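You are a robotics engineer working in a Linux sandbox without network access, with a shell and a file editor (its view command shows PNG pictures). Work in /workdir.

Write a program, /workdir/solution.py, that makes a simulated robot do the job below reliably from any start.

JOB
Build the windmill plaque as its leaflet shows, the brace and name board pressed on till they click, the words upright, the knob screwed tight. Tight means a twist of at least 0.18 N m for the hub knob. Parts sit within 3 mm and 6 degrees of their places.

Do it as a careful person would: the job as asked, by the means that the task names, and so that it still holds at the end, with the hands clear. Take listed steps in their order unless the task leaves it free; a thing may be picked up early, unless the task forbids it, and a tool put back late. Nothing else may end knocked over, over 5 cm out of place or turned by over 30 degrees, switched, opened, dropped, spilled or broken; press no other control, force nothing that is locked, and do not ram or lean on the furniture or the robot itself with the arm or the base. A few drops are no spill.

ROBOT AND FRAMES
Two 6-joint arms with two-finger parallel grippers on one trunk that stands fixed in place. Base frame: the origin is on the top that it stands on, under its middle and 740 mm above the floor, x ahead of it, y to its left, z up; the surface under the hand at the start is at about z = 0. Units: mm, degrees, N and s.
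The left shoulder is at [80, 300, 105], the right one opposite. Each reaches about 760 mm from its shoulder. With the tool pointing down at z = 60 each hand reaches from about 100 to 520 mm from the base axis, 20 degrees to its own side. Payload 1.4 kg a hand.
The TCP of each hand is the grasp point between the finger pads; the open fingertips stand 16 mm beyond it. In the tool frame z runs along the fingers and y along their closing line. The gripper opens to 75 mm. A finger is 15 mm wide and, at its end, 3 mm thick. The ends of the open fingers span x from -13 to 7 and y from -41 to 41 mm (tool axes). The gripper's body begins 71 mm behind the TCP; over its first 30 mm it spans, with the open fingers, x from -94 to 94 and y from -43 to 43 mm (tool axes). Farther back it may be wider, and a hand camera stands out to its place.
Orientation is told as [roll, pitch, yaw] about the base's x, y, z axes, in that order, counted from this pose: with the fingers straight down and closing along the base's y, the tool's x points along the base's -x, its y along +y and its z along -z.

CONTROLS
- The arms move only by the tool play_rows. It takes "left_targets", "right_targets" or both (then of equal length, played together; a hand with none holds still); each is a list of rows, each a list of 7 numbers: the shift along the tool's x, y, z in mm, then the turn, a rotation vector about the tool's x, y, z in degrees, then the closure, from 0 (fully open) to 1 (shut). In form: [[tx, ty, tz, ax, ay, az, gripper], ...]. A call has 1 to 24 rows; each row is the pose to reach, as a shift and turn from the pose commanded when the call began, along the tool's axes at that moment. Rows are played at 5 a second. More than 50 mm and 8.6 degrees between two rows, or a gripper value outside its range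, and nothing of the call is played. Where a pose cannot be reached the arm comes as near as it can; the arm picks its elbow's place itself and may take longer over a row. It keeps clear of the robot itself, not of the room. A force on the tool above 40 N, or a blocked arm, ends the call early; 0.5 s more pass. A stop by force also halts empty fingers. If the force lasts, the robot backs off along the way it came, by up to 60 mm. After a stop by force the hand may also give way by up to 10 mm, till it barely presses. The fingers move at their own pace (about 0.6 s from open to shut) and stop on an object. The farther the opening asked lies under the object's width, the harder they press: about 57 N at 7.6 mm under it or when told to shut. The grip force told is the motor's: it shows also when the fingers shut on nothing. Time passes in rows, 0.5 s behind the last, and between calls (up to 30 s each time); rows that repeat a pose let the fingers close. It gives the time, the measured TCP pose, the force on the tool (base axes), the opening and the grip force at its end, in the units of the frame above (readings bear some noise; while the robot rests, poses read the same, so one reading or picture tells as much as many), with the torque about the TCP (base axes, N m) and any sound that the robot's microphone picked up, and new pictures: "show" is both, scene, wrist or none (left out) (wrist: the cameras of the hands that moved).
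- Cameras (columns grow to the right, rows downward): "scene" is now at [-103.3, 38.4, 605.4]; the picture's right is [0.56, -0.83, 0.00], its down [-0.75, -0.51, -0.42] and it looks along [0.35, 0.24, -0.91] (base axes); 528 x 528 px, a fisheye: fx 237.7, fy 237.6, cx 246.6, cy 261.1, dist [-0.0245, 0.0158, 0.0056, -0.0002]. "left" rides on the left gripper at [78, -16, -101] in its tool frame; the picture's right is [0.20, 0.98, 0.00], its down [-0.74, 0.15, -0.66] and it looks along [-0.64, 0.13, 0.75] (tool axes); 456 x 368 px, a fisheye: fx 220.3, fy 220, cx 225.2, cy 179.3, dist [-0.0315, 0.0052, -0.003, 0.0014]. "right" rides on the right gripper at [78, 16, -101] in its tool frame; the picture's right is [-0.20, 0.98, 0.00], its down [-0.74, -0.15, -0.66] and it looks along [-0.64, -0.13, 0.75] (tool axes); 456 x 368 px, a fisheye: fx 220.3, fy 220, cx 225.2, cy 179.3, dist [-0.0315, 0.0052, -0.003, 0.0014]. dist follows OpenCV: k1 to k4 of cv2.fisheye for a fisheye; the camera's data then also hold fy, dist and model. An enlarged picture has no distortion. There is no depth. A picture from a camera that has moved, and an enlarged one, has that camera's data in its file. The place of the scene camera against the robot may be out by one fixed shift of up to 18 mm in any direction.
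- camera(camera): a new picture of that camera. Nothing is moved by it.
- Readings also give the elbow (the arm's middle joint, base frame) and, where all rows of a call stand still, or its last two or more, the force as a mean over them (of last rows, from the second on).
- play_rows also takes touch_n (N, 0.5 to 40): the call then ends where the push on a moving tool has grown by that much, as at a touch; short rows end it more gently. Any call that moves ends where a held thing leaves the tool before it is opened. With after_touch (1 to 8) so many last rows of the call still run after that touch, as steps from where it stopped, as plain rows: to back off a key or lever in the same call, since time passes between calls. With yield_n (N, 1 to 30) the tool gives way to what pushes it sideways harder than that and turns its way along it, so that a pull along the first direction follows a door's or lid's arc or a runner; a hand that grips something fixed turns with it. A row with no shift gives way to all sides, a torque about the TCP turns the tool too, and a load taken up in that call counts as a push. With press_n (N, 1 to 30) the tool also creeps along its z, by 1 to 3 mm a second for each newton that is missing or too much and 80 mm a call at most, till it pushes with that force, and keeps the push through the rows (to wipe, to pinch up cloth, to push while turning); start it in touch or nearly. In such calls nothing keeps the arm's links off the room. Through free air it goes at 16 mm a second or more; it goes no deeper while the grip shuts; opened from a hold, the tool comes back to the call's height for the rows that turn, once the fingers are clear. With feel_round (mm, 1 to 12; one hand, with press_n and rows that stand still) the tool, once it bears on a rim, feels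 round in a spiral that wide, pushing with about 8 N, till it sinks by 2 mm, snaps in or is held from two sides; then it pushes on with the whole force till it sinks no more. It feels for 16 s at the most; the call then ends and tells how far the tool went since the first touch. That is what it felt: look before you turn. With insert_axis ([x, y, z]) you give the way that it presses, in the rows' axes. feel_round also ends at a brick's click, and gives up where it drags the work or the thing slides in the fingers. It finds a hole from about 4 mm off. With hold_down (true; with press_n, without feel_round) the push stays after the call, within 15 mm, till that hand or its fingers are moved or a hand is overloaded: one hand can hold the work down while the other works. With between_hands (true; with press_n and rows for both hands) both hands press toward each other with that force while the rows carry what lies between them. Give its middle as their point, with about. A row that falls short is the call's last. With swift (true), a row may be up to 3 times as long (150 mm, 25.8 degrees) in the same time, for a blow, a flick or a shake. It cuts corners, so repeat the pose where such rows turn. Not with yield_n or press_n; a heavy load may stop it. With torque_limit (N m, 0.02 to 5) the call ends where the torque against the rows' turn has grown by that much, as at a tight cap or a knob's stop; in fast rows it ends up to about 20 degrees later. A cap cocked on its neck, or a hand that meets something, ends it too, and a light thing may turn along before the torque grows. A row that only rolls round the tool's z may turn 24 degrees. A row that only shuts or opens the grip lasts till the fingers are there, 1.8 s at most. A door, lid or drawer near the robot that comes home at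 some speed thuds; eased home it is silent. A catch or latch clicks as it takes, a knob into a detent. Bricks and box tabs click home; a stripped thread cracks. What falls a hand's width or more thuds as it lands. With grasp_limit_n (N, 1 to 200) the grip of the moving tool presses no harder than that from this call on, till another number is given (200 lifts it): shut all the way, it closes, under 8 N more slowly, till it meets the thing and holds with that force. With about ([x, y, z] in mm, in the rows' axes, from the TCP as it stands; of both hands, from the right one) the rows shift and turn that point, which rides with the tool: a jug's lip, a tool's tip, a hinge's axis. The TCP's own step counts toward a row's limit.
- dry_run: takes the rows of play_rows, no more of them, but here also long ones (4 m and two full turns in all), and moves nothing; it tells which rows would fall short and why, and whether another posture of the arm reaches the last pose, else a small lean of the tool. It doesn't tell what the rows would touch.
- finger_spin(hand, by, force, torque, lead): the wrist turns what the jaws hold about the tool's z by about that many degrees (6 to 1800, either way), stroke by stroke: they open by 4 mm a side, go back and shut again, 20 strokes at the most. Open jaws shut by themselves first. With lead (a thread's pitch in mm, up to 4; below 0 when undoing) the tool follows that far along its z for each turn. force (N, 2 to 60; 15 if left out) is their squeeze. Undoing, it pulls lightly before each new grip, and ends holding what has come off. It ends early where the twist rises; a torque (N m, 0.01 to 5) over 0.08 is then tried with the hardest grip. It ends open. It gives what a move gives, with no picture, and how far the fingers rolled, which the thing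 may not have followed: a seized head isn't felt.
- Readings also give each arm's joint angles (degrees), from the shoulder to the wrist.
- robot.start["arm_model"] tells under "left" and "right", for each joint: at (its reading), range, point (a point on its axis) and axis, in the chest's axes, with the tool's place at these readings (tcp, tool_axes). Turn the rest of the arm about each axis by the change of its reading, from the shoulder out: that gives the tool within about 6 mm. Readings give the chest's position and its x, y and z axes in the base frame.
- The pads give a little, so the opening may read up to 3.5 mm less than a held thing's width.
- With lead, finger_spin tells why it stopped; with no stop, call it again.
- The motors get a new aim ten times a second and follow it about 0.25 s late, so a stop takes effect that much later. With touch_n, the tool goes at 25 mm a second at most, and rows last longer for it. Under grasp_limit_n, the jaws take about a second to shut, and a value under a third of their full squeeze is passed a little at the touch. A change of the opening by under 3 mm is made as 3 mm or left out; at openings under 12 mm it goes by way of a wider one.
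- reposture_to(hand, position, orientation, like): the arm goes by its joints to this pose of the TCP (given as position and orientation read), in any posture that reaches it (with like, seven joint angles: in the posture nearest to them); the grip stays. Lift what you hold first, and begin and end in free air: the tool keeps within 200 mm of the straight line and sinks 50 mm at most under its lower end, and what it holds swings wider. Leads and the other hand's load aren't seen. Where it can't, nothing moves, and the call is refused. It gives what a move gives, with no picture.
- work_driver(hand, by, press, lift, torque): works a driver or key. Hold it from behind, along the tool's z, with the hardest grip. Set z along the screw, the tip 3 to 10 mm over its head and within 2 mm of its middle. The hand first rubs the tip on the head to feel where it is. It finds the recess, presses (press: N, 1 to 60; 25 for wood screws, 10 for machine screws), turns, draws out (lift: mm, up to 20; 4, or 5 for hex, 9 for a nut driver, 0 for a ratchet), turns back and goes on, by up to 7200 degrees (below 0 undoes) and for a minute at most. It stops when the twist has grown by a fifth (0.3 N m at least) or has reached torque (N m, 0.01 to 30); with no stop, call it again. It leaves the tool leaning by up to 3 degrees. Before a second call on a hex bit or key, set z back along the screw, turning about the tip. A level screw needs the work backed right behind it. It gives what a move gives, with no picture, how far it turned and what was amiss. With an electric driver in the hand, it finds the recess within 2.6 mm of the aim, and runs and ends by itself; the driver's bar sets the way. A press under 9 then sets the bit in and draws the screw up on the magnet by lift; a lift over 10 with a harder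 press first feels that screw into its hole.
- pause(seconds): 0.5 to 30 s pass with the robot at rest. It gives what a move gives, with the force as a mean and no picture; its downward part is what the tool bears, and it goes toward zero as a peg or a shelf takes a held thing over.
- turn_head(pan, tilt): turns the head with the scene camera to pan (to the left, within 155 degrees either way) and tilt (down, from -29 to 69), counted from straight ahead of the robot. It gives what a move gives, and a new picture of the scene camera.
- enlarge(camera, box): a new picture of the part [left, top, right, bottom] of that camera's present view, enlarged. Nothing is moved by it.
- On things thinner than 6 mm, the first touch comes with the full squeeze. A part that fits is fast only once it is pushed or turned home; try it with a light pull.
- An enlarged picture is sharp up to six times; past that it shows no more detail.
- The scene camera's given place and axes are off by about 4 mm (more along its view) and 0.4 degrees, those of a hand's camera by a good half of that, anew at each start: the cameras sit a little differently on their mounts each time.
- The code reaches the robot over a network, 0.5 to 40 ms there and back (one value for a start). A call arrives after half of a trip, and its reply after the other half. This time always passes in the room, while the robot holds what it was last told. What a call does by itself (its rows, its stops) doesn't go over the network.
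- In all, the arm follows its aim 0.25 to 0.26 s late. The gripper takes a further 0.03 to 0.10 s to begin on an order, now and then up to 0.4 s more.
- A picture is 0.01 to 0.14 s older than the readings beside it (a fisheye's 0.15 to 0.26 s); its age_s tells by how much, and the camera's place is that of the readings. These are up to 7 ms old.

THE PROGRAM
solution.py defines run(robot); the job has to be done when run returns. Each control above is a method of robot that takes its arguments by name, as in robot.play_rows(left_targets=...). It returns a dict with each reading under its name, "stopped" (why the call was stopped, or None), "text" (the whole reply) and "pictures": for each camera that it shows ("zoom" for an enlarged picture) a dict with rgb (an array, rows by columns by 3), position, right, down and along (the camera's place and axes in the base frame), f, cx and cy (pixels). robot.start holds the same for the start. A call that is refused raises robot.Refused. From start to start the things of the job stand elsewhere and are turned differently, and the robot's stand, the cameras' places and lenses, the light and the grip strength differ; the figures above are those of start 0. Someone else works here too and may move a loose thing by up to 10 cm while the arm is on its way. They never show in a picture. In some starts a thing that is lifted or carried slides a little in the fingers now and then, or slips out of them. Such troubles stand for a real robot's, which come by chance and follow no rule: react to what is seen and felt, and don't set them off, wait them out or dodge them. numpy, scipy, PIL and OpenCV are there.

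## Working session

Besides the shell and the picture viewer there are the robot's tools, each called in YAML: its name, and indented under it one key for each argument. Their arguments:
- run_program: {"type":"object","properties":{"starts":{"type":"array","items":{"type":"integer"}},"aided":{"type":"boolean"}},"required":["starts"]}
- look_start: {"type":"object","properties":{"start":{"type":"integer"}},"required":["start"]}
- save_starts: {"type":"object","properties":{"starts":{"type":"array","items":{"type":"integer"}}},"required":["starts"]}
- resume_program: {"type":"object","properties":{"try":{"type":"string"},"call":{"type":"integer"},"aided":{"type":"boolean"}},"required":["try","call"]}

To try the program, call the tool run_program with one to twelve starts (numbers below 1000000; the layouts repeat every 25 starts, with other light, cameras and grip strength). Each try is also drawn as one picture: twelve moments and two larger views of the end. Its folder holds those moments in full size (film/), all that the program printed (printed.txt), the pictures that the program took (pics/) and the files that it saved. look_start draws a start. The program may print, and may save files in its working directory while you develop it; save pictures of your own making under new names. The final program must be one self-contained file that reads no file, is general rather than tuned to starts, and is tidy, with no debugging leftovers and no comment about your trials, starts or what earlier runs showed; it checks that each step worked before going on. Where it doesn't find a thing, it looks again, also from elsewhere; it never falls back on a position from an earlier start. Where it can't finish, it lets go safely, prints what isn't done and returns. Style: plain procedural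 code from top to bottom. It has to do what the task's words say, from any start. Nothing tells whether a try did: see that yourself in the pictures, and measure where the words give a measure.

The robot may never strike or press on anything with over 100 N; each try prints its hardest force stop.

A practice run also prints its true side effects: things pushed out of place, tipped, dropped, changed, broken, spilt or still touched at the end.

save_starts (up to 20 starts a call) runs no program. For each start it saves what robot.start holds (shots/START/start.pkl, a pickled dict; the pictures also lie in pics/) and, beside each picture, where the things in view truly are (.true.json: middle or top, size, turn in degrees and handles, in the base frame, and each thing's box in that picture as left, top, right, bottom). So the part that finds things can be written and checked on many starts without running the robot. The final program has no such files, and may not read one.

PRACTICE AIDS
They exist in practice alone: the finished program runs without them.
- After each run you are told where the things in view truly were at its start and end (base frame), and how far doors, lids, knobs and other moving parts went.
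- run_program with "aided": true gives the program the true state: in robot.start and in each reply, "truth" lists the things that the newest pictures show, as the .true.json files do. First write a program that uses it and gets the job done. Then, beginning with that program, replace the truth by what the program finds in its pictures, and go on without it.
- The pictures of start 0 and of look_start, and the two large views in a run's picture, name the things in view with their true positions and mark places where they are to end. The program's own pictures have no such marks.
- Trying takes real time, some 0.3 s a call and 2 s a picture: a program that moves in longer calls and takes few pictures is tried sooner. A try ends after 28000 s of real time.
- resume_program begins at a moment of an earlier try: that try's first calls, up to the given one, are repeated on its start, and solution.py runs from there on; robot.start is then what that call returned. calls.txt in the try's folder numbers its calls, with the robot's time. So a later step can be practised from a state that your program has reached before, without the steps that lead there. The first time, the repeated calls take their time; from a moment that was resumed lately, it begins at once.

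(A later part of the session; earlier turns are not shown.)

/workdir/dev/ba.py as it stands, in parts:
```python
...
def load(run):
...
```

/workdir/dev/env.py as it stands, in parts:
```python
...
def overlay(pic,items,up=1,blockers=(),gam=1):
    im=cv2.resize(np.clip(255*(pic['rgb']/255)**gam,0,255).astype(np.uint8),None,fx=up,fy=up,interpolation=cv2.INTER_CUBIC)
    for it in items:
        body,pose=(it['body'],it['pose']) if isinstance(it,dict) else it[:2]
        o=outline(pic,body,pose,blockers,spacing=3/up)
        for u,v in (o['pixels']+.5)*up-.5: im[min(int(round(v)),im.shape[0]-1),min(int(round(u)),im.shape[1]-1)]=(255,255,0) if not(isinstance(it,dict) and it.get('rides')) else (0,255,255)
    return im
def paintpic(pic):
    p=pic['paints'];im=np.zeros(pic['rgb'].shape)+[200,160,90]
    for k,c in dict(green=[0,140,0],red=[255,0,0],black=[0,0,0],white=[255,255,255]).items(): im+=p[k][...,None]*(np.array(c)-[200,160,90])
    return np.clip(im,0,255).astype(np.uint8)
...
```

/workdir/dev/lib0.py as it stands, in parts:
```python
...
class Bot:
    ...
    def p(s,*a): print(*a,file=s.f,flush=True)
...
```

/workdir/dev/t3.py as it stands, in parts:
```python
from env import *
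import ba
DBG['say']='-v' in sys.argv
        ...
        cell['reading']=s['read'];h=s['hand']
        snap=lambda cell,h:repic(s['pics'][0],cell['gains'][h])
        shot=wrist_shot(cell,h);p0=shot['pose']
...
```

```bash
cd /workdir/dev/src && cat 30_cam.py 35_fit.py 40_arm.py
```

```text
# ---------------------------------------------------------------- pictures

def picture(data, gains):
    """A picture with its lens and its colours; gains are that camera's last white balance, kept up to date."""
    pose = shift(*data["position"])
    pose[:3, :3] = Rotation.from_matrix(np.column_stack([data["right"], data["down"], data["along"]])).as_matrix()
    rgb = np.ascontiguousarray(data["rgb"], np.float32)
    return {"rgb": rgb, "pose": pose, "paints": paints(rgb, gains),
            "focal": np.array([data["f"], data.get("fy", data["f"])], float),
            "centre": np.array([data["cx"], data["cy"]], float),
            "dist": np.array(data["dist"], float) if data.get("model") == "fisheye" else None}


def paints(rgb, gains):
    """How green, red, black and white each pixel is, after a white balance on the mat."""
    smooth = cv2.GaussianBlur(rgb, (0, 0), 0.7)
    red, green, blue = np.moveaxis(smooth, 2, 0)
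    mat = (green > 1.17 * red) & (green > 1.05 * blue) & (green > 45)
    if mat.mean() > 0.03:
        gains[:] = np.array([81.0, 115.0, 90.0]) / np.median(smooth[mat], axis=0)
    red, green, blue = np.moveaxis(np.log(smooth * gains + 8), 2, 0)
    light = np.maximum(red, green)
    greenish = expit((green - red - 0.16) / 0.03) * expit((green - blue - 0.07) / 0.04)
    reddish = expit((red - green - 0.45) / 0.06)
    plain = (1 - greenish) * (1 - reddish)
    cool = expit((blue - red + 0.14) / 0.025)
    bright = expit((light - math.log(100)) / 0.07)
    return {"green": greenish, "red": reddish * expit((blue - green + 0.3) / 0.04),
            "black": plain * (1 - bright) * expit((blue - red + 0.25) / 0.05),
            "white": np.maximum(plain * bright * cool, expit((smooth.min(axis=2) - 243) / 2))}


def bend(dist, angle):
    square = angle * angle
    return angle * (1 + square * (dist[0] + square * (dist[1] + square * (dist[2] + square * dist[3]))))


def project(pic, points):
    local = carry(inv(pic["pose"]), points)
    if pic["dist"] is None:
        scale = 1 / np.maximum(local[..., 2], 1e-3)
    else:
        radius = np.hypot(local[..., 0], local[..., 1]) + 1e-9
        scale = bend(pic["dist"], np.minimum(np.arctan2(radius, local[..., 2]), 1.5)) / radius
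    return pic["centre"] + pic["focal"] * local[..., :2] * scale[..., None]


def in_view(pic, pixels, border=2.0):
    height, width = pic["rgb"].shape[:2]
    inside = ((pixels >= border) & (pixels <= np.array([width, height]) - 1 - border)).all(axis=-1)
    if pic["dist"] is not None:
        inside &= np.linalg.norm((pixels - pic["centre"]) / pic["focal"], axis=-1) < 0.97
    return inside


def sample(image, pixels):
    """The image at an array of rows of pixels."""
    if not pixels.size:
        return np.zeros(pixels.shape[:2] + image.shape[2:])
    return cv2.remap(np.asarray(image, np.float32), np.asarray(pixels, np.float32), None, cv2.INTER_LINEAR,
                     borderMode=cv2.BORDER_REPLICATE)


def unseen(pic, points, blockers):
    """Which points lie outside the picture or behind one of the blockers (body, pose, margin)."""
    out = ~in_view(pic, project(pic, points))
    for body, pose, margin in blockers:
        out[~out] = hidden(body, pose, pic["pose"][:3, 3], points[~out], margin)
    return out


def outline(pic, body, pose, blockers=(), spacing=5.0):
    """Points along those edges of a body that the picture shows, with their outward normals in the picture."""
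    eye = pic["pose"][:3, 3]
    edges = body["edges"]
    facing = np.einsum("nkj,nj->nk", edges[:, 2:], unit(carry(inv(pose), eye) - edges[:, 0]))
    rim = (facing[:, 0] > 0) != (facing[:, 1] > 0)
    shown = np.flatnonzero(rim | ((facing.min(axis=1) > 0.1) & body["sharp"]))
    ends = unit(carry(pose, edges[shown, :2]) - eye)
    span = np.arccos(np.clip((ends[:, 0] * ends[:, 1]).sum(axis=1), -1, 1)) * pic["focal"][0] / spacing
    counts = np.diff(np.r_[0, np.floor(np.cumsum(span) + 0.5)]).astype(int)
    edge = np.repeat(shown, counts)
    share = (np.arange(len(edge)) - np.repeat(np.cumsum(counts) - counts, counts) + 0.5) / np.repeat(counts, counts)
    way = (edges[edge, 1] - edges[edge, 0]) @ pose[:3, :3].T
    points = carry(pose, edges[edge, 0]) + way * share[:, None]
    outward = unit(edges[edge, 2] + edges[edge, 3]) @ pose[:3, :3].T
    keep = ~unseen(pic, points + 0.1 * outward, [*blockers, (body, pose, 0.0)])
    edge, way, points, outward = edge[keep], unit(way[keep]), points[keep], outward[keep]
    pixels = project(pic, points)
    across = unit(np.cross(way, points - eye))
    across *= np.where((across * outward).sum(axis=1) < 0, -1.0, 1.0)[:, None]
    tangent = unit(project(pic, points + 0.1 * way) - pixels)
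    normal = np.c_[-tangent[:, 1], tangent[:, 0]]
    scale = ((project(pic, points + 0.1 * across) - pixels) * normal).sum(axis=1) / 0.1
    return {"points": points, "pixels": pixels, "normal": normal * np.sign(scale)[:, None],
            "across": across * np.abs(scale)[:, None], "paint": body["paint"][edge],
            "edge": edge, "share": share[keep],  # dbg
            "rim": rim[edge] & ~hidden(body, pose, eye, eye + 3 * (points + 0.5 * across - eye))}


def leverage(edge, pose):
    """How many pixels each point of an outline moves outward for each component of a nudge of that pose."""
    return np.c_[edge["across"], np.radians(np.cross(edge["points"] - pose[:3, 3], edge["across"]))]


def crossings(edge, reach):
    """Rows of pixels across an outline, from inside to outside."""
    return edge["pixels"][:, None] + np.arange(-reach - 4, reach + 5)[:, None] * edge["normal"][:, None]


def contrast(pic, edge, reach):
    """How strong an edge, or the thin line that is drawn there, shows at each step across an outline."""
    rows = crossings(edge, reach)
    along = 1.5 * edge["normal"][:, None, ::-1] * [-1, 1]
    colours = sum(sample(pic["rgb"], rows + side * along) for side in (-1, 0, 1)) / 3
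    grey = colours.mean(axis=2)
    step = np.sqrt((gaussian_filter1d(colours, 1.0, axis=1, order=1) ** 2).mean(axis=2))
    hollow = gaussian_filter1d(grey, 1.5, axis=1, order=2)
    paint = edge["paint"][:, None]
    strength = np.select([paint == "groove", paint == "grid"], [3 * hollow, -6 * hollow], step)
    strength *= 10 / np.sqrt(gaussian_filter1d(grey, 3.0, axis=1) + 10) * in_view(pic, rows, 1.0)
    return np.maximum(strength, 0)[:, 4:-4]


def likeness(pic, edge, reach):
    """How well each step across an outline passes for it, from 0 to 1: its colour has to end there."""
    rows = crossings(edge, reach)
    lines = np.isin(edge["paint"], ("grid", "groove"))
    out = np.minimum(contrast(pic, edge, reach) / 6, 1.0) * np.where(lines, 0.6, 0.2)[:, None]
    for paint, image in pic["paints"].items():
        chosen = edge["rim"] & (edge["paint"] == paint)
        values = sample(image, rows[chosen])
        fall = (values[:, 2:-6] - values[:, 6:-2]) * in_view(pic, rows[chosen, 4:-4], 3.0)
        out[chosen] = np.maximum(out[chosen], fall)
    return out


def nearest_edges(pic, edge, reach):
    """How far out from each point of an outline the picture's edge lies, and how strong it is."""
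    strength = contrast(pic, edge, reach)
    before, here, after = strength[:, :-2], strength[:, 1:-1], strength[:, 2:]
    steps = np.arange(1 - reach, reach)
    peaks = here * (here >= before) * (here > after)
    best = np.arange(len(peaks)), np.argmax(np.minimum(peaks, 12 + 0.2 * peaks) * np.exp(-2 * (steps / reach) ** 2), 1)
    fine = 0.5 * (before[best] - after[best]) / np.minimum(before[best] - 2 * here[best] + after[best], -1e-6)
    return steps[best[1]] + np.clip(fine, -0.5, 0.5), peaks[best]


# ---------------------------------------------------------------- fitting solids to pictures
#
# A thing has a kind, a body, a pose and the covariance ("spread") of that pose. A shot has its pictures, all from
# one camera pose, the spread of that pose, and the blockers that hide things in it.

def thing(kind, pose, covariance, body=None):
    return {"kind": kind, "body": body or BODY[kind], "pose": pose, "spread": covariance}


def aim(shot, pose):
    for holder in (shot, *shot["pics"]):
        holder["pose"] = pose


def edges_of(shot, pic, item, others, spacing=5.0):
    blockers = [(other["body"], other["pose"], 0.3) for other in others
                if other is not item and other["kind"] != "mat"]
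    return outline(pic, item["body"], item["pose"], shot["blockers"] + blockers, spacing)


def best_nudge(pic, edge, slopes, covariance):
    """The likeliest nudge that lays an outline on the picture, by rounds of random draws."""
    root = np.linalg.cholesky(covariance)
    slopes = slopes @ root
    reach = int(np.clip(3.5 * np.percentile(np.linalg.norm(slopes, axis=1), 90), 5, 70))
    fits = likeness(pic, edge, reach)
    dice = np.random.default_rng(0)
    best, mean, scatter = np.zeros(6), np.zeros(6), 1.7 * np.eye(6)
    for blur in (0.12, 0.08, 0.05, 0.03, 0.0):
        width = max(0.7, blur * reach)
        table = np.pad(gaussian_filter1d(maximum_filter1d(fits, int(width) | 1), width), ((0, 0), (1, 1)))
        table /= math.sqrt(width)
        draws = np.vstack([best, dice.multivariate_normal(mean, scatter, 100 * min(reach, 25))])
        steps = np.clip(np.rint(draws @ slopes.T).astype(int) + reach + 1, 0, 2 * reach + 2)
        scores = table[np.arange(len(table)), steps].sum(axis=1)
        elite = draws[np.argsort(0.012 * (draws ** 2).sum(axis=1) - np.log(scores + 1e-6))[:30]]
        best, mean, scatter = elite[0], elite.mean(axis=0), 1.5 * np.cov(elite.T) + 1e-3 * np.eye(6)
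    return root @ best


def fit(shot, items, others=(), rough=(), reaches=(6, 4, 3, 3)):
    """Moves the camera and the items till their outlines lie on the pictures' edges.

    The rough ones (the shot itself, or items) are first sought over their whole spread. Items that ride move with
    the camera. The others only hide. Each item gets its "seen" count of outline points and their "match" from 0 to 1.
    """
    movers, everything = [shot, *items], [*items, *others]
    starts = [mover.get("prior", mover["pose"]) for mover in movers]
    prior = block_diag(*[np.linalg.inv(mover["spread"]) for mover in movers])
    steps = np.array([gap(start, mover["pose"]) for start, mover in zip(starts, movers)])
    first_view = shot["pose"]

    def move():
        aim(shot, nudged(starts[0], steps[0]))
        for item, start, step in zip(items, starts[1:], steps[1:]):
            item["pose"] = (shot["pose"] @ inv(first_view) if item.get("rides") else np.eye(4)) @ nudged(start, step)

    for mover in rough:
        index = [mover is each for each in movers].index(True)
        pic = shot["pics"][0]
        group = [mover] if index else [item for item in items if not item.get("rides")]
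        parts = [edges_of(shot, pic, item, everything, 3.0 if index else 8.0) for item in group]
        edge = {key: np.concatenate([part[key] for part in parts]) for key in parts[0]}
        if len(edge["points"]) > 10:
            slopes = leverage(edge, mover["pose"]) * (1 if index else -1)
            steps[index] += best_nudge(pic, edge, slopes, mover["spread"])
            move()
    for reach in reaches:
        normal, pull = prior.copy(), -prior @ steps.ravel()
        for index, item in enumerate(items, 1):
            found = []
            for pic in shot["pics"]:
                edge = edges_of(shot, pic, item, everything, 9.0 if item["kind"] == "mat" else 4.0)
                offsets, strength = nearest_edges(pic, edge, reach)
                weights = np.clip((strength - 1.5) / 6, 0, 1) / (1 + (offsets / max(0.6, reach / 6)) ** 2)
                slopes = np.zeros((len(offsets), len(movers), 6))
                slopes[:, index] = leverage(edge, item["pose"])
                if not item.get("rides"):
                    slopes[:, 0] = -leverage(edge, shot["pose"])
                slopes = slopes.reshape(len(offsets), steps.size)
                normal += slopes.T @ (slopes * weights[:, None])
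                pull += slopes.T @ (weights * offsets)
                telling = edge["rim"] | np.isin(edge["paint"], ("grid", "groove"))
                found.append((np.exp(-0.5 * offsets ** 2) * (strength > 2))[telling])
            found = np.concatenate(found)
            item["seen"], item["match"] = len(found), found.sum() / max(len(found), 1)
        steps += np.linalg.solve(normal, pull).reshape(-1, 6)
        move()
    covariance = np.linalg.inv(normal)
    for index, mover in enumerate(movers):
        mover.pop("prior", None)
        mover["spread"] = covariance[6 * index:6 * index + 6, 6 * index:6 * index + 6]


def top_view(pic, low, high, z, cell, blockers):
    """A level grid of points (rows along x), their pixels, and which of them the picture shows well."""
    x, y = np.meshgrid(np.arange(low[0], high[0], cell), np.arange(low[1], high[1], cell), indexing="ij")
    points = np.dstack([x, y, np.full(x.shape, float(z))])
    known = ~unseen(pic, points.reshape(-1, 3), blockers).reshape(x.shape)
    return points, project(pic, points), known & (unit(pic["pose"][:3, 3] - points)[..., 2] > 0.4)


def shadow(body, pose, eye, low, size, z, cell, margin=0.0):
    """The cells of a level grid that a body covers as seen from the eye; without an eye, from straight above."""
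    mask = np.zeros(size, np.uint8)
    for corners in body["corners"]:
        corners = carry(pose, corners)
        if eye is not None:
            corners = eye + (corners - eye) * ((z - eye[2]) / np.minimum(corners[:, 2:] - eye[2], -20.0))
        hull = cv2.convexHull(np.rint((corners[:, 1::-1] - low[1::-1]) / cell * 16).astype(np.int32))
        cv2.fillConvexPoly(mask, hull, 1, shift=4)
    return grown(mask, margin / cell) if margin else mask


def grown(image, radius):
    width = 2 * round(radius) + 1
    return cv2.dilate(image, cv2.getStructuringElement(cv2.MORPH_ELLIPSE, (width, width)))


def search(pic, kind, poses, radius, blockers, cell=1.5):
    """Slides each pose within the radius to where the kind's colour fills its outline best, and ends around it.

    Gives (score, share in view, area, pose) for each, the best first; a score of 1 is a perfect fit in full view.
    """
    body, eye = BODY[kind], pic["pose"][:3, 3]
    middle = carry(poses[0], body["centres"][0] * UP)
    half = np.linalg.norm(np.vstack(body["corners"]), axis=1).max() + 25
    slack = round(radius / cell)
    low = middle[:2] - half - slack * cell
    _, pixels, known = top_view(pic, low, 2 * middle[:2] - low, middle[2], cell, blockers)
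    known = known.astype(np.float32)
    paint = sample(pic["paints"][PAINT[kind]], pixels) * known
    size = tuple(np.array(known.shape) - 2 * slack)
    results = []
    for pose in poses:
        inside = shadow(body, pose, eye, low + slack * cell, size, middle[2], cell).astype(np.float32)
        around = grown(inside, 4) - inside
        scores = (cv2.matchTemplate(paint, 1.6 * inside - 0.6 * around, cv2.TM_CCORR)
                  - cv2.matchTemplate(known, 0.6 * inside, cv2.TM_CCORR))
        row, column = np.unravel_index(scores.argmax(), scores.shape)
        shown = (known[row:row + size[0], column:column + size[1]] * inside).sum()
        results.append((scores[row, column] / inside.sum(), shown / inside.sum(), inside.sum() * cell ** 2,
                        shift((row - slack) * cell, (column - slack) * cell) @ pose))
    return sorted(results, key=lambda result: -result[0])


# ---------------------------------------------------------------- the arms' geometry

HANDS = ("left", "right")
SIDE = {"left": 1.0, "right": -1.0}
DOWN = np.diag([-1.0, 1.0, -1.0, 1.0])
# With the upper arm upright and the tool down: a point on each joint's axis, the axis, and the tool.
JOINT_POINTS = np.array([[60, 0, 64], [80, 0, 105], [80, 0, 369], [325, 0, 429], [325, 0, 355], [325, 0, 320]], float)
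JOINT_AXES = np.array([[0, 0, -1], [0, 1, 0], [0, 1, 0], [0, 1, 0], [1, 0, 0], [0, 0, 1]], float)
JOINT_ZERO = np.array([0, 0, 90, 90, 90, 0], float)
JOINT_LOW = np.array([-148, -88, 2, -88, 2, -118], float)
JOINT_HIGH = np.array([173, 118, 175, 88, 178, 118], float)
TOOL_ZERO = shift(281.0, 0.0, 188.7) @ DOWN


def chain(hand, joints):
    """The joints' points and axes, and the tool's pose, at these joint angles."""
    mirror = np.array([SIDE[hand], 1.0, SIDE[hand]])
    pose = shift(0.0, 300.0 * SIDE[hand], 0.0)
    points, axes = [], []
    for point, axis, angle in zip(JOINT_POINTS, JOINT_AXES * mirror, joints - JOINT_ZERO):
        points.append(carry(pose, point))
        axes.append(pose[:3, :3] @ axis)
        pose = pose @ shift(*point) @ turn(*(axis * angle)) @ shift(*-point)
    return np.array(points), np.array(axes), pose @ TOOL_ZERO


def joints_for(hand, tool):
    """The elbow-up joint angles for a tool pose, or None where it is too far away."""
    side = SIDE[hand]
    wrist = carry(tool, [-44.0, 0.0, -166.3]) - [60.0, 300.0 * side, 105.0]
    swing = math.atan2(wrist[1], wrist[0])
    local = turn(z=-math.degrees(swing))[:3, :3] @ tool[:3, :3] @ DOWN[:3, :3]
    pitch = math.atan2(local[0, 2], local[2, 2])
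    sway = -math.asin(np.clip(local[1, 2], -1, 1))
    roll = math.atan2(local[1, 0], local[1, 1])
    out = math.hypot(wrist[0], wrist[1]) - 20.0 + 74.0 * math.sin(pitch)
    rise = wrist[2] + 74.0 * math.cos(pitch)
    upper, fore, crook = 264.0, math.hypot(245.0, 60.0), math.atan2(60.0, 245.0)
    span = math.hypot(out, rise)
    if not 40.0 < span < upper + fore:
        return None
    shoulder = math.atan2(out, rise) - math.acos((upper ** 2 + span ** 2 - fore ** 2) / (2 * upper * span))
    elbow = math.acos((span ** 2 - upper ** 2 - fore ** 2) / (2 * upper * fore)) + crook - math.pi / 2
    return JOINT_ZERO + np.degrees([-side * swing, shoulder, elbow, pitch - shoulder - elbow, side * sway, side * roll])


# An arm's error: six joint offsets, the shift and the tilt of its base, and a nudge that holds only near one pose.
ERROR_SIZES = np.array([2.2] * 6 + [12.0, 12.0, 1.5, 0.15, 0.15] + [1.2] * 3 + [0.3] * 3)
LOCAL = slice(11, 17)


def base_error(error):
    return shift(*error[6:9]) @ turn(*error[9:11])


def tool_at(arm, joints, error=None):
    """Where the tool truly is at these joint readings."""
    error = arm["error"] if error is None else error
    return nudged(base_error(error) @ chain(arm["hand"], joints + error[:6])[2], error[LOCAL])


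def readings_for(arm, tool):
    """The joint readings at which the tool truly has this pose, or None."""
    error = arm["error"]
    joints = joints_for(arm["hand"], inv(base_error(error)) @ nudged(tool, -error[LOCAL]))
    return None if joints is None else joints - error[:6]


def told_tool(reading, hand):
    pose = shift(*reading[hand + "_position"])
    pose[:3, :3] = Rotation.from_euler("xyz", reading[hand + "_orientation"], degrees=True).as_matrix()
    return pose @ DOWN


def joints_now(cell, hand):
    joints = joints_for(hand, told_tool(cell["reading"], hand))
    return np.delete(np.array(cell["reading"][hand + "_joint angles"], float), 2) if joints is None else joints


def tool_now(cell, hand):
    return tool_at(cell["arms"][hand], joints_now(cell, hand))


def width_now(cell, hand):
    return cell["reading"][hand + "_width"]


# A finger's cross sections in the tool's axes: z, the span in x, and the thickness.
FINGER = [(-52.0, -51.7, 5.6, 23.9), (-13.0, -29.2, 5.3, 7.7), (16.0, -8.3, 4.5, 2.9)]
FINGERTIP = np.array([-1.9, 0.0, 16.0])
FULL_OPENING = 75.0


def finger_pieces(width, sections):
    pieces = []
    for side in (1, -1):
        rings = [at_height(rectangle(x0, x1, *sorted([side * (width / 2 + 0.36), side * (width / 2 + thickness)])), z)
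                 for z, x0, x1, thickness in sections]
        pieces += [loft(pair, "black") for pair in zip(rings, rings[1:])]
    return pieces


def fingers_body(width):
    """The fingers, with only those edges that show as their outline."""
    pieces = finger_pieces(width, FINGER)
    for piece in pieces:
        piece["edges"] = piece["edges"][piece["edges"][:, :2, 2].max(axis=1) > FINGER[0][0]]
    body = shape(pieces)
    body["sharp"][:] = False
    return body


def gripper_body(width):
    return shape([*finger_pieces(width, [(-75.0, -60.0, 8.0, 26.0), *FINGER]),
                  prism(rectangle(-95, 20, -50, 50), -200.0, -64.0, "black")])


def gripper_points(width):
    """Points all over the lower side of the hand, in the tool's axes."""
    z = np.array([16, 11, 5, -3, -13, -26, -39, -52.0])
    x0, x1, thickness = (np.interp(z, *np.array(FINGER).T[[0, i]]) for i in (1, 2, 3))
    fingers = [np.c_[x0 + share * (x1 - x0), side * (width / 2 + outer * thickness), z]
               for share in (0, 0.25, 0.5, 0.75, 1) for side in (1, -1) for outer in (0, 1)]
    body = itertools.product(np.linspace(-94, 94, 9), (-43, -15, 15, 43), (-71, -120))
    return np.vstack([*fingers, list(body), at_height(circle(50, -44, sides=8), -200)])


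def stand_pieces():
    """The arms' feet and the pole of the scene camera."""
    pieces = [lathe([(44, 0), (44, 55)], "black", 8, sides=12), rod([8, 0, 50], [-120, 0, 500], 24)]
    for y in (300, -300):
        pieces += [prism(rectangle(25, 95, y - 100, y + 100), 0.0, 8.0, "black"),
                   lathe([(48, 0), (48, 140)], "black", 62, y, 12)]
    return pieces


def arm_pieces(cell, hand):
    arm = cell["arms"][hand]
    points, _, tool = chain(hand, joints_now(cell, hand) + arm["error"][:6])
    points, tool = carry(base_error(arm["error"]), points), base_error(arm["error"]) @ tool
    crook = points[2] + 60 * unit(np.cross(points[3] - points[2], np.cross(UP, points[3] - points[0])))
    return [rod(points[1], points[2], 45), rod(points[2], crook, 50), rod(crook, points[3], 45),
            rod(points[3], points[4], 45), rod(points[4], carry(tool, [-44, 0, -100]), 45),
            prism(rectangle(-95, 100, -62, 62), -125.0, -50.0, "black", tool),
            *[prism(rectangle(-45, 6, y - 15, y + 15), -50.0, 16.0, "black", tool)
              for y in np.array([1, -1]) * (width_now(cell, hand) / 2 + 10)]]
```

```bash
cd /workdir/dev/src && cat 50_look.py 55_find.py
```

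```text
# ---------------------------------------------------------------- looking

FIXED = spread(*[1e-3] * 6)
LYING = spread(0.7, 0.7, 0.05, 0.02, 0.02, 0.2)


def act(cell, control, **arguments):
    reply = getattr(cell["robot"], control)(**arguments)
    record(control, arguments, reply)  # dbg
    if "left_position" in reply:
        cell["reading"] = reply
    return reply


def snap(cell, camera):
    return picture(act(cell, "camera", camera=camera)["pictures"][camera], cell["gains"][camera])


def close_up(cell, camera, pic, points, least=45):
    """An enlarged picture of the part of the camera's picture where these points lie."""
    pixels = project(pic, points)
    size = np.array(pic["rgb"].shape[1::-1])
    half = int(np.clip(np.ptp(pixels, axis=0).max() / 2 + 12, least, 125))
    middle = np.clip((pixels.min(axis=0) + pixels.max(axis=0)) / 2, half, size - half).astype(int)
    reply = act(cell, "enlarge", camera=camera, box=[*(middle - half).tolist(), *(middle + half).tolist()])
    return {**picture(reply["pictures"]["zoom"], cell["gains"][camera].copy()), "pose": pic["pose"]}


def corners_of(item):
    return carry(item["pose"], np.vstack(item["body"]["corners"]))


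def level(pose, z):
    return shift(*pose[:2, 3], z) @ turn(z=heading(pose))


def ground(cell, points):
    """The height of the table, the mat or the plaque under these points."""
    on_mat = (np.abs(carry(inv(cell["mat"]["pose"]), points)[..., :2]) < MAT_HALF).all(axis=-1)
    on_plaque = (np.abs(carry(inv(cell["plaque"]["pose"]), points)[..., :2]) < [150, 115]).all(axis=-1)
    return np.where(on_plaque, PLAQUE_TOP, MAT_TOP * on_mat)


def set_plaque(cell, pose):
    """Notes where the plaque lies, with all that is mounted on it."""
    cell["plaque"].update(pose=level(pose, PLAQUE_TOP), spread=LYING)
    for part in cell["mounted"]:
        part["pose"] = cell["plaque"]["pose"] @ part["seat"]


def robot_blockers(cell, hands):
    pieces = stand_pieces() + [piece for hand in hands for piece in arm_pieces(cell, hand)]
    return [(shape(pieces), np.eye(4), 14.0)]


def sure(item, least=0.55):
    return item["seen"] > 15 and item["match"] > least


def register(cell, shot, loose_camera):
    """Places the camera on the mat and the plaque; where the plaque is not found at its place, it is sought anew."""
    others = cell["mounted"] + cell["loose"]
    best = None
    for doubt, plaque_spread in ((1, LYING), (9, LYING), (1, spread(35, 35, 0.05, 0.02, 0.02, 8))):
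        trial = {**shot, "pics": [dict(shot["pics"][0])], "spread": doubt * shot["spread"]}
        mat, plaque = dict(cell["mat"]), {**cell["plaque"], "spread": plaque_spread}
        if plaque_spread is LYING:
            fit(trial, [mat, plaque], others, [trial] * loose_camera)
        else:
            fit(trial, [mat], [plaque, *others], [trial])
            fit(trial, [mat, plaque], cell["loose"], [plaque, plaque, plaque])
            fit(trial, [mat, plaque], cell["loose"], [plaque])
        doubts = [item["seen"] * max(0.0, least - item["match"]) for item, least in ((mat, 0.35), (plaque, 0.55))]
        score = mat["seen"] * mat["match"] + plaque["seen"] * plaque["match"]
        note("register", doubt, [(i["seen"], round(i["match"], 2)) for i in (mat, plaque)])  # dbg
        if best is None or score > 1.2 * best[0] + 10:
            best = score, trial["pose"], plaque["pose"], sum(doubts)
        if best[3] < 8:
            break
    return best[1:]


def wrist_shot(cell, hand, focus=None):
    """Takes a picture with the hand's camera, and an enlarged one of the focus points."""
    arm, joints = cell["arms"][hand], joints_now(cell, hand)
    moved = gap(arm["looked from"], tool_at(arm, joints))
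    kept = np.ones(len(ERROR_SIZES))
    kept[LOCAL] = 0.97 * math.exp(-(np.linalg.norm(moved[:3]) + 3 * np.linalg.norm(moved[3:])) / 200)
    arm["error"] = kept * arm["error"]
    arm["spread"] = np.outer(kept, kept) * arm["spread"] + np.diag((1.0003 - kept ** 2) * ERROR_SIZES ** 2)
    tool = tool_at(arm, joints)
    camera = tool @ arm["mount"]
    slopes = np.array([gap(camera, tool_at(arm, joints, arm["error"] + step) @ arm["mount"])
                       for step in 0.01 * np.eye(len(ERROR_SIZES))]).T / 0.01
    pics = [{**snap(cell, hand), "pose": camera}]
    if focus is not None:
        pics.append(close_up(cell, hand, pics[0], focus))
    return {"pics": pics, "pose": camera, "spread": slopes @ arm["spread"] @ slopes.T, "slopes": slopes, "hand": hand}


def blockers_at(cell, hand, camera):
    arm = cell["arms"][hand]
    tool = camera @ inv(arm["mount"])
    blockers = [(gripper_body(width_now(cell, hand)), tool, 1.2), *robot_blockers(cell, set(HANDS) - {hand})]
    return blockers + ([(arm["load"]["body"], tool @ arm["grip"], 3.0)] if arm["load"] else [])


def place_camera(cell, shot):
    """Finds where the hand's camera truly is, and lets the arm's error follow."""
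    keep("place_camera", cell, shot)  # dbg
    hand = shot["hand"]
    arm = cell["arms"][hand]
    expected, doubt = shot["pose"], shot["spread"]
    shot["blockers"] = blockers_at(cell, hand, expected)
    camera, plaque_pose, misfit = register(cell, shot, 2 if np.trace(doubt[3:, 3:]) > 2 else 1)
    if misfit > 25:
        raise Trouble("the mat and the plaque are not where they were")
    set_plaque(cell, plaque_pose)
    aim(shot, camera)
    shot["blockers"] = blockers_at(cell, hand, camera)
    shot["prior"] = expected
    fit(shot, [dict(cell["mat"]), cell["plaque"]], cell["mounted"] + cell["loose"], reaches=(4, 3, 3))
    set_plaque(cell, cell["plaque"]["pose"])
    shot["spread"] = shot["spread"] + spread(0.1, 0.1, 0.1, 0.03, 0.03, 0.03)
    gain = arm["spread"] @ shot["slopes"].T @ np.linalg.inv(doubt)
    for _ in range(3):
        arm["error"] = arm["error"] + gain @ gap(tool_now(cell, hand) @ arm["mount"], shot["pose"])
    arm["spread"] = arm["spread"] - gain @ (0.98 * doubt - 0.98 * shot["spread"]) @ gain.T
    arm["looked from"] = tool_now(cell, hand)
    note("camera", hand, gap(expected, shot["pose"]), "plaque", cell["plaque"]["seen"], cell["plaque"]["match"])  # dbg


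def look(cell, hand, focus=None):
    shot = wrist_shot(cell, hand, focus)
    place_camera(cell, shot)
    return shot


def find_fingers(cell, shot):
    """Finds how the camera sits on the hand, from the outline of the fingers."""
    hand = shot["hand"]
    arm = cell["arms"][hand]
    view = {"pics": [dict(pic) for pic in shot["pics"]], "spread": arm["mount spread"], "blockers": []}
    aim(view, arm["mount"])
    fingers = thing("fingers", np.eye(4), FIXED, fingers_body(width_now(cell, hand)))
    fit(view, [fingers], rough=[view])
    note("fingers", hand, fingers["match"], gap(arm["mount"], view["pose"]))  # dbg
    if not sure(fingers, 0.45):
        raise Trouble(f"the {hand} camera does not show the fingers")
    arm["mount"], arm["mount spread"] = view["pose"], view["spread"] + spread(0.3, 0.3, 0.3, 0.03, 0.03, 0.03)


# ---------------------------------------------------------------- finding the things on the table

def surroundings(cell):
    """The corners of the part of the table that the work is kept to."""
    middle = cell["mat"]["pose"][:2, 3]
    return np.array([-70.0, middle[1] - 620]), middle + [270, 600]


def in_the_way(cell, shot, paint):
    """What hides a loose part of this colour in the shot, or cannot be told from it."""
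    plaque = cell["plaque"]
    return [*shot["blockers"], (cell["leaflet"]["body"], cell["leaflet"]["pose"], 6.0),
            (plaque["body"] if paint == "white" else FITTINGS, plaque["pose"], 2.5),
            *[(part["body"], part["pose"], 2.5) for part in cell["mounted"]]]


def on_a_step(cell, item):
    corners = corners_of(item)
    return np.ptp(ground(cell, corners + 4 * unit(corners - corners.mean(axis=0)))) > 1


def fit_lying(cell, shot, kind, pose, others):
    """A part fitted from a rough pose; over an edge of the mat it may lie askew."""
    still = {**shot, "spread": FIXED}
    part = thing(kind, level(pose, ground(cell, pose[:3, 3])), spread(2.5, 2.5, 0.3, 0.5, 0.5, 4))
    trials = [part]
    if on_a_step(cell, part):
        askew = spread(3, 3, 3, 8, 8, 4)
        trials.append({**part, "pose": shift(z=2) @ part["pose"], "spread": askew})
        if "sail" in kind:
            trials += [{**part, "pose": part["pose"] @ shift(z=8) @ turn(x=roll) @ shift(z=-10), "spread": askew}
                       for roll in (-40, -20, 20, 40)]
    for trial in trials:
        fit(still, [trial], others, [trial])
    return max(trials, key=lambda trial: trial["match"] + 0.04 * (trial is part))


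def identify(cell, shot, pic, place, kinds, radius=30):
    """The part of one of these kinds that the picture shows around a place, or None."""
    blockers = in_the_way(cell, shot, PAINT[kinds[0]])
    lying = shift(*place[:2], ground(cell, place))
    guesses = []
    for kind in kinds:
        poses = [lying @ turn(z=yaw) for yaw in np.arange(0, PERIOD[kind], min(PERIOD[kind] / 9, 10) + (PERIOD[kind] == 1))]
        score, shown, area, pose = search(pic, kind, poses, radius, blockers)[0]
        note("guess", kind, pose[:2, 3], round(score, 2), round(shown, 2))  # dbg
        if shown > 0.5 and score > 0.3 * shown:
            guesses.append((score * area, kind, pose, shown))
    others = [cell["plaque"], *cell["mounted"], *cell["loose"]]
    for _, kind, pose, shown in sorted(guesses, key=lambda guess: -guess[0])[:2]:
        part = fit_lying(cell, shot, kind, pose, others)
        part["fill"], part["shown"] = search(pic, kind, [part["pose"]], 0, blockers)[0][:2]
        note("fitted", kind, part["pose"][:3, 3], heading(part["pose"]), lean(part["pose"]), part["seen"], part["match"], part["fill"], part["shown"])  # dbg
        if sure(part, 0.5) and part["fill"] > 0.4 * part["shown"]:
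            return part
    return None


def notice(cell, shot, pic):
    """Strikes off the loose parts that the picture should show but does not, and notes those that it shows anew."""
    keep("notice", cell, shot, pic)  # dbg
    view, eye = {**shot, "pics": [pic]}, pic["pose"][:3, 3]
    low, high = surroundings(cell)
    size = 3.0
    for paint in ("black", "red", "white"):
        points, pixels, known = top_view(pic, low, high, 15.0, size, in_the_way(cell, shot, paint))
        painted = (sample(pic["paints"][paint], pixels) > 0.5) & known
        free = painted.copy()
        for part in [part for part in cell["loose"] if PAINT[part["kind"]] == paint]:
            own = shadow(part["body"], part["pose"], eye, low, known.shape, 15.0, size) > 0
            if known[own].sum() > 0.6 * own.sum() and painted[own].sum() < 0.2 * known[own].sum():
                note("gone", part["kind"], part["pose"][:3, 3])  # dbg
                strike(cell, part)
            else:
                free &= grown(own.astype(np.uint8), 3) == 0
        kinds = [kind for kind in PARTS if PAINT[kind] == paint]
        solid = cv2.morphologyEx(free.astype(np.uint8), cv2.MORPH_OPEN, np.ones((2, 2), np.uint8))
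        count, blobs = cv2.connectedComponents(grown(solid, 1))
        for blob in range(1, count):
            left = (blobs == blob) & free
            while 350 < left.sum() * size ** 2 < 20000:
                middle = (points[left].min(axis=0) + points[left].max(axis=0)) / 2
                part = identify(cell, view, pic, middle, kinds, 20 + np.ptp(points[left], axis=0).max() / 4)
                if not part:
                    break
                own = shadow(part["body"], part["pose"], eye, low, known.shape, 15.0, size, 9.0) > 0
                if (own & left).sum() * size ** 2 < 300:
                    break
                enter(cell, part)
                left &= ~own


def strike(cell, part):
    cell["loose"] = [other for other in cell["loose"] if other is not part]


def enter(cell, part):
    """Notes a loose part, in place of any that was thought to lie there."""
    for other in cell["loose"]:
        if PAINT[other["kind"]] == PAINT[part["kind"]] and math.dist(other["pose"][:2, 3], part["pose"][:2, 3]) < 22:
            strike(cell, other)
    cell["loose"].append(part)


def find_board(pic, kind, poses, radius, blockers):
    """The mat, the plaque or the leaflet, roughly."""
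    score, shown, _, pose = search(pic, kind, poses, radius, blockers, 5.0)[0]
    note("board", kind, pose[:2, 3], heading(pose), score, shown)  # dbg
    if score < 0.2 * shown or shown < 0.25:
        raise Trouble(f"the {kind} is not to be seen")
    return thing(kind, pose, spread(6, 6, 0.05, 0.02, 0.02, 2.5))


def scene_shot(cell, towards):
    pan = math.degrees(math.atan2(towards[1], towards[0] + 350))
    pic = picture(act(cell, "turn_head", pan=pan, tilt=60.0)["pictures"]["scene"], cell["gains"]["scene"])
    return {"pics": [pic], "pose": pic["pose"], "blockers": robot_blockers(cell, HANDS),
            "spread": spread(10, 10, 10, 0.4, 0.4, 0.4)}


def find_mat(cell, shot):
    """Fits the mat; that fixes the frame in which all else is placed."""
    keep("find_mat", cell, shot)  # dbg
    pic = shot["pics"][0]
    poses = [shift(330, 0, MAT_TOP) @ turn(z=yaw) for yaw in range(-30, 31, 3)]
    mat = find_board(pic, "mat", poses, 350, shot["blockers"])
    view = {**shot, "pics": [dict(pic)], "spread": spread(0.1, 0.1, 10, 0.3, 0.3, 0.01)}
    rim = thing("mat", mat["pose"], mat["spread"], {**mat["body"], "sharp": mat["body"]["paint"] != "grid"})
    fit(view, [rim], rough=[rim, view, rim])
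    note("mat", rim["pose"][:2, 3], heading(rim["pose"]), rim["seen"], rim["match"])  # dbg
    if not sure(rim, 0.4):
        raise Trouble("the mat's edges are not to be seen")
    cell["mat"] = thing("mat", level(rim["pose"], MAT_TOP), FIXED)


def find_plaque(cell, shot):
    """Places the scene camera on the mat, and finds the plaque and the leaflet."""
    keep("find_plaque", cell, shot)  # dbg
    mat, wide, close = dict(cell["mat"]), *shot["pics"]
    rim = {**mat, "body": {**mat["body"], "sharp": mat["body"]["paint"] != "grid"}}
    fit(shot, [rim], rough=[shot, shot])
    leaflet = find_board(wide, "leaflet", [mat["pose"] @ shift(MAT_HALF[0] + 60, 0, -MAT_TOP)], 150, shot["blockers"])
    poses = [level(mat["pose"], PLAQUE_TOP) @ turn(z=yaw) for yaw in range(0, 180, 4)]
    rough = find_board(wide, "plaque", poses, 200, [*shot["blockers"], (leaflet["body"], leaflet["pose"], 10.0)])
    view = {**shot, "pics": [close], "spread": FIXED}
    trials = [{**rough, "pose": rough["pose"] @ turn(z=yaw)} for yaw in (0, 180)]
    for trial in trials:
        fit(view, [trial], rough=[trial, trial])
        hub = carry(trial["pose"], at_height(circle(14, HUB_X), HUB_TOP / 2))
        trial["hub"] = sample(close["paints"]["white"], project(close, hub)[None]).mean()
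    plaque = min(trials, key=lambda trial: trial["hub"])
    leaflet["spread"] = spread(10, 10, 0.05, 0.02, 0.02, 2)
    fit(view, [leaflet], rough=[leaflet, leaflet])
    plaque["spread"] = spread(2, 2, 0.05, 0.02, 0.02, 1)
    shot.update(pics=[close, wide], spread=spread(3, 3, 5, 0.3, 0.3, 0.3))
    fit(shot, [mat, plaque], reaches=(5, 4, 3, 3))
    note("plaque", plaque["pose"][:2, 3], heading(plaque["pose"]), plaque["match"], [t["hub"] for t in trials], mat["match"], "leaflet", leaflet["pose"][:2, 3], leaflet["match"])  # dbg
    if not sure(plaque, 0.3):
        raise Trouble("the plaque is not to be seen")
    cell["plaque"], cell["leaflet"] = plaque, leaflet
    set_plaque(cell, plaque["pose"])
```

View /workdir/start0/pics/000_scene.png

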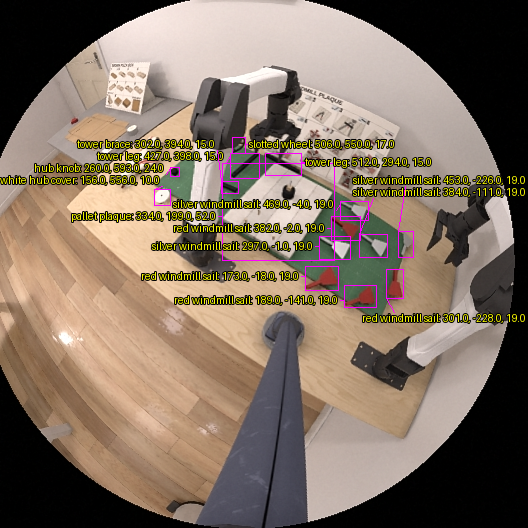

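```bash
cd /workdir/dev && sed -i 's/^import ba$/import ba, env/; s/        snap=lambda cell,h:repic/        env.snap=lambda cell,h:repic/' t3.py && python3 - <<'E'
import pickle
D=pickle.load(open('survey.pkl','rb'))
for r in D: print(r,[(s['hand'],len(s['pics'])) for s in D[r]['shots']])
s=D[r]['shots'][0];print(s.keys(),[p['rgb'].shape for p in s['pics']],[p['focal'] for p in s['pics']])
print(s['truth'][:3])
E
time python3 t3.py 2 -c; cat /workdir/solution.py | head -80
```

```text
009_start2 [('scene', 5), ('left', 1), ('left', 1), ('left', 1), ('left', 1), ('right', 1), ('right', 1), ('right', 1), ('right', 1)]
009_start4 [('scene', 5), ('left', 1), ('left', 1), ('left', 1), ('left', 1), ('right', 1), ('right', 1), ('right', 1), ('right', 1)]
009_start6 [('scene', 5), ('left', 1), ('left', 1), ('left', 1), ('left', 1), ('right', 1), ('right', 1), ('right', 1), ('right', 1)]
009_start12 [('scene', 5), ('left', 1), ('left', 1), ('left', 1), ('left', 1), ('right', 1), ('right', 1), ('right', 1), ('right', 1)]
009_start15 [('scene', 5), ('left', 1), ('left', 1), ('left', 1), ('left', 1), ('right', 1), ('right', 1), ('right', 1), ('right', 1)]
009_start16 [('scene', 5), ('left', 1), ('left', 1), ('left', 1), ('left', 1), ('right', 1), ('right', 1), ('right', 1), ('right', 1)]
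009_start19 [('scene', 5), ('left', 1), ('left', 1), ('left', 1), ('left', 1), ('right', 1), ('right', 1), ('right', 1), ('right', 1)]
010_start0 [('scene', 5), ('left', 1), ('left', 1), ('left', 1), ('left', 1), ('right', 1), ('right', 1), ('right', 1)]
010_start3 [('scene', 5), ('left', 1), ('left', 1), ('left', 1), ('left', 1), ('right', 1), ('right', 1), ('right', 1)]
010_start8 [('scene', 5), ('left', 1), ('left', 1), ('left', 1), ('left', 1), ('right', 1), ('right', 1), ('right', 1)]
010_start10 [('scene', 5), ('left', 1), ('left', 1), ('left', 1), ('left', 1), ('right', 1), ('right', 1), ('right', 1)]
dict_keys(['hand', 'pics', 'read', 'truth', 'pose', 'told', 'plaque', 'mat', 'fit']) [(528, 528, 3), (528, 528, 3), (528, 528, 3), (528, 528, 3), (528, 528, 3)] [array([237.7, 237.6]), array([421.3, 421.3]), array([485.5, 485.5]), array([334.6, 334.6]), array([607.8, 607.8])]
[{'name': 'pallet plaque', 'centre': [359.0, 193.0, 52.0], 'size': [230.0, 300.0, 86.0], 'yaw': 91.0, 'tilt': 0, 'foot_top_z': [9.0, 95.0]}, {'name': 'tower leg', 'centre': [409.0, 380.0, 15.0], 'size': [150.0, 14.0, 12.0], 'yaw': -179.0, 'tilt': 0, 'foot_top_z': [9.0, 21.0]}, {'name': 'tower leg', 'centre': [430.0, 335.0, 15.0], 'size': [150.0, 14.0, 12.0], 'yaw': 1.0, 'tilt': 0, 'foot_top_z': [9.0, 21.0]}]
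009_start2 frame [-7.51  7.56  0.19] plaque [-1.61 -0.47 -0.31] leaf [211.58  -6.53] 0.92 t 1.0
   left [ 5.39 -9.9  -2.61  0.98  0.31  1.97] [-0.08 -0.08 -0.85  0.05 -0.09 -0.07] 8
   left [ 1.73  1.72 -1.22 -0.38 -0.17  0.19] [ 0.23  0.18  0.09 -0.01  0.07 -0.04] 10
   left [-1.02  0.29  3.62 -0.99 -0.41 -0.07] [ 0.52  0.61  0.18 -0.09  0.13 -0.01] 11
   left [0. 0. 0. 0. 0. 0.] [ 3.28  0.12  0.16  0.38  0.03 -2.19] 11
   right [ 5.3  -6.74 -3.63  1.75 -1.34  1.18] [-0.13 -0.02 -0.26 -0.05  0.01  0.04] 12
   right [ 0.65  0.11 -1.04 -0.52  0.08 -0.41] [-0.57  0.45 -1.16  0.05 -0.08 -0.03] 12
   right [ 0.85 -1.56  1.33  0.52 -0.66  0.41] [-0.14 -0.23 -0.15  0.03 -0.03  0.03] 14
   right [-0.01 -1.47  0.4   0.32 -0.55  0.21] [-0.92 -1.09 -0.36  0.18 -0.21  0.09] 16
   missed wheel [465.0, 263.0, 17.0] 0
   off red sail [206.0, -328.0, 19.0] 5.4 -0.1 tilt 0/0
   off silver sail [481.0, -318.0, 19.0] 6.7 -2.8 tilt 0/0
   missed silver sail [517.0, -469.0, 19.0] 0
   false brace [464.89 247.53   9.01] 0.52 0.39 0.63
   false silver sail [ 532.59 -471.82   -1.81] 0.83 0.41 0.84
   false silver sail [ 517.11 -327.41    9.48] 0.62 0.54 0.93
   scene found 5 all 16 t 14.0
import sys,os; sys.path.insert(0,'/workdir/dev')
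from lib0 import *
def run(robot):
    b=Bot(robot)
    r=b.call('turn_head',pan=0,tilt=60)
    tr={t['name']:t for t in r['truth']}
    b.log.append(('start',{},{k:v for k,v in robot.start.items()}))
    px,py=tr['pallet plaque']['centre'][:2]
    def at(h,swing,rad,z,roll=0,pitch=0):
        sg=1 if h=='left' else -1;a=math.radians(swing)
        R=Rot.from_euler('z',swing,degrees=True)*Rot.from_euler('y',-pitch,degrees=True)*Rot.from_euler('z',roll,degrees=True)
        b.goto(h,[60+rad*math.cos(a),300*sg+rad*math.sin(a),z],R.as_matrix()@R0,it=1)
    at('left',15,190,150);at('right',-10,190,150)
    pic=b.call('turn_head',pan=math.degrees(math.atan2(py,700)),tilt=62)['pictures']['scene']
    def zoom(P,hh):
        u,v=np.clip(proj(pic,np.array(P,float))[0],hh,528-hh);b.call('enlarge',camera='scene',box=[int(u-hh),int(v-hh),int(u+hh),int(v+hh)])
    for dy in(-330,0,330): zoom([250,py+dy,0],105)
    zoom([px+230,py+50,130],70)
    for h,sg in[('left',1),('right',-1)]:
        sw=math.degrees(math.atan2(py-300*sg,px-60));d=math.hypot(py-300*sg,px-60)
        at(h,sw,min(max(d-110,200),390),160,0,10);b.call('camera',camera=h)
        at(h,-55*sg,220,130,-35*sg);b.call('camera',camera=h)
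        at(h,0,260,170,0,5);b.call('camera',camera=h)
        if h=='left': at(h,65,220,170,20);b.call('camera',camera=h)
        elif py<0: at(h,-35,220,170,-20);b.call('camera',camera=h)
        at(h,15 if sg>0 else -10,190,150)
    for n,k,r in b.log:
        for p in r.get('pictures',{}).values(): p['rgb']=np.asarray(p['rgb'],np.uint8)
    b.save()
real	0m14.350s
user	0m26.470s
sys	0m0.881s
```

```bash
cd /workdir/dev && cat >> t3.py <<'E'
    if '-p' in sys.argv:
        ims=[]
        for p in pics[1:4]:
            p={**p,'pose':sceneshot['pose']}
            ims+=[overlay(p,cell['loose']+[cell['plaque']],1),paintpic(p)]
        im=np.vstack([np.hstack(ims[0::2]),np.hstack(ims[1::2])]);cv2.imwrite('/workdir/pics/m.png',im[...,::-1])
E
sed -i 's/^    n0=len(cell\[.loose.\])/    n0=len(cell["loose"]);sceneshot=shot/' t3.py; export OMP_NUM_THREADS=1 OPENBLAS_NUM_THREADS=1; time python3 t3.py 2 -p -v | head -90
```

```text
board mat [ 360. -130.] 0.00 0.15465823 0.75999
mat [ 357.51 -126.38] 0.81 51 0.87
board leaflet [ 577.49 -128.14] 0.81 0.8264774 0.9861025
board plaque [ 352.51 -121.38] 0.81 0.9096774 1.0
plaque [ 349.12 -126.06] 1.12 0.91 [np.float32(0.0011397892), np.float32(0.9946627)] 0.50 leaflet [ 569.16 -129.93] 0.92
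009_start2 frame [-7.51  7.56  0.19] plaque [-1.61 -0.47 -0.31] leaf [211.58  -6.53] 0.92 t 1.0
guess name board [ 237.5  -350.38] 0.29 0.51
guess red sail [ 216.5  -335.38] 0.67 0.79
fitted red sail [ 218.2  -335.76    9.01] 158.75 0.06 16 0.91 0.6700411 0.79903924
guess name board [ 378.5  -332.38] -0.04 0.37
guess red sail [ 408.5  -329.38] 0.13 0.27
guess silver sail [ 495.5  -323.38] 0.72 0.99
guess cover [ 504.5  -351.88] 0.65 0.93
fitted silver sail [ 493.79 -322.98    8.97] -87.04 0.03 21 0.68 0.7260733 0.9836066
guess silver sail [ 503.   -302.38] 0.14 1.0
guess cover [ 593.   -245.38] 0.01 0.07
guess leg [258.5  123.62] -0.2 1.0
guess brace [246.5  150.62] -0.17 1.0
guess wheel [233.   164.12] -0.41 0.83
guess knob [227.   137.12] 0.54 1.0
fitted knob [227.07 136.24   9.  ] -0.02 0.03 17 0.94 0.54622656 1.0
guess leg [353.    75.62] 0.02 1.0
guess brace [312.5   68.12] 0.38 1.0
guess wheel [326.    56.12] -0.37 1.0
guess knob [302.    95.12] 0.11 1.0
fitted brace [310.49  67.98   8.97] 95.26 0.08 36 0.96 0.39829755 1.0
guess leg [435.5   75.62] 0.55 1.0
guess brace [413.    75.62] 0.59 1.0
guess wheel [389.    75.62] -0.28 1.0
guess knob [380.    27.62] 0.2 1.0
fitted leg [435.33  75.52   9.  ] 0.02 0.08 41 0.98 0.47074848 1.0
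guess leg [435.5   75.62] 0.47 1.0
guess brace [413.    75.62] 0.59 1.0
guess wheel [389.    75.62] -0.28 1.0
guess knob [380.    27.62] 0.19 1.0
fitted leg [435.33  75.52   9.  ] 0.02 0.08 41 0.98 0.47074848 1.0
guess leg [417.5  243.62] 0.08 0.41
guess brace [452.   243.62] 0.15 0.66
guess wheel [461.   243.62] -0.12 0.54
guess knob [465.5  239.12] 0.44 0.83
fitted knob [465.85 237.97   9.  ] -0.04 0.01 11 0.85 0.4200975 0.8501946
guess leg [507.5  269.12] 0.08 0.34
guess brace [498.5  255.62] 0.2 0.46
guess wheel [470.   257.12] 0.09 0.45
guess knob [468.5  239.12] 0.44 0.83
fitted knob [467.11 238.29   8.98] 0.03 0.03 11 0.77 0.43371868 0.8501946
guess leg [486.5  246.62] 0.05 0.66
guess brace [506.   258.62] 0.2 0.48
guess wheel [486.5  260.12] 0.01 0.46
guess knob [486.5  246.62] 0.29 0.78
fitted knob [486.54 249.29   9.02] -0.05 0.02 8 0.51 0.14504096 0.55172414
guess name board [210.5  195.62] 0.27 0.73
guess red sail [228.5  189.62] 0.23 0.77
fitted name board [210.94 194.92   8.99] 171.46 0.06 34 0.99 0.2698089 0.75946337
guess name board [ 381.5  -332.38] -0.03 0.38
guess red sail [ 407.   -327.88] 0.16 0.28
guess silver sail [ 572.   -138.88] 0.1 0.2
guess cover [ 593.   -227.38] 0.02 0.06
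guess leg [351.5   75.62] -0.01 1.0
guess brace [311.    68.12] 0.36 1.0
guess wheel [326.    56.12] -0.37 1.0
guess knob [308.    39.62] 0.1 1.0
fitted brace [310.62  67.77   8.99] 95.38 0.06 32 0.97 0.38369292 1.0
guess leg [435.5   75.62] 0.53 1.0
guess brace [414.5   77.12] 0.58 1.0
guess wheel [389.    75.62] -0.28 1.0
guess knob [383.    27.62] 0.19 1.0
fitted leg [435.5   75.62   9.  ] 0.00 0.00 0 0.00 0.4459493 1.0
fitted brace [414.5   76.17   9.  ] 0.79 0.01 4 1.00 0.54801625 1.0
guess leg [467.   257.12] 0.12 1.0
guess brace [476.   272.12] 0.25 1.0
guess wheel [470.   255.62] 0.2 1.0
guess knob [471.5  255.62] 0.62 1.0
fitted knob [470.75 256.67   9.  ] -0.00 0.01 12 0.45 0.6085609 1.0
guess leg [467.   255.62] 0.12 1.0
guess brace [473.   270.62] 0.25 1.0
guess wheel [470.   255.62] 0.2 1.0
guess knob [470.   257.12] 0.61 1.0
fitted knob [469.64 257.58   9.  ] 0.04 0.00 12 0.67 0.6033266 1.0
guess leg [494.   227.12] -0.01 1.0
guess brace [491.   227.12] 0.07 1.0
guess wheel [485.   227.12] -0.31 1.0
guess knob [504.5  197.12] -0.11 1.0
guess name board [212.   194.12] 0.32 1.0
guess red sail [188.   194.12] 0.24 1.0
fitted name board [211.42 194.88   8.99] 171.57 0.09 48 0.97 0.33382553 1.0
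guess silver sail [239.   284.12] 0.52 1.0
guess cover [222.5  276.62] 0.89 1.0
fitted cover [222.29 275.61   8.98] -0.06 0.03 26 0.62 0.8818932 1.0
guess silver sail [ 572.   -101.38] 0.1 0.18Exception ignored on flushing sys.stdout:
BrokenPipeError: [Errno 32] Broken pipe

real	0m14.777s
user	0m13.889s
sys	0m0.879s
```

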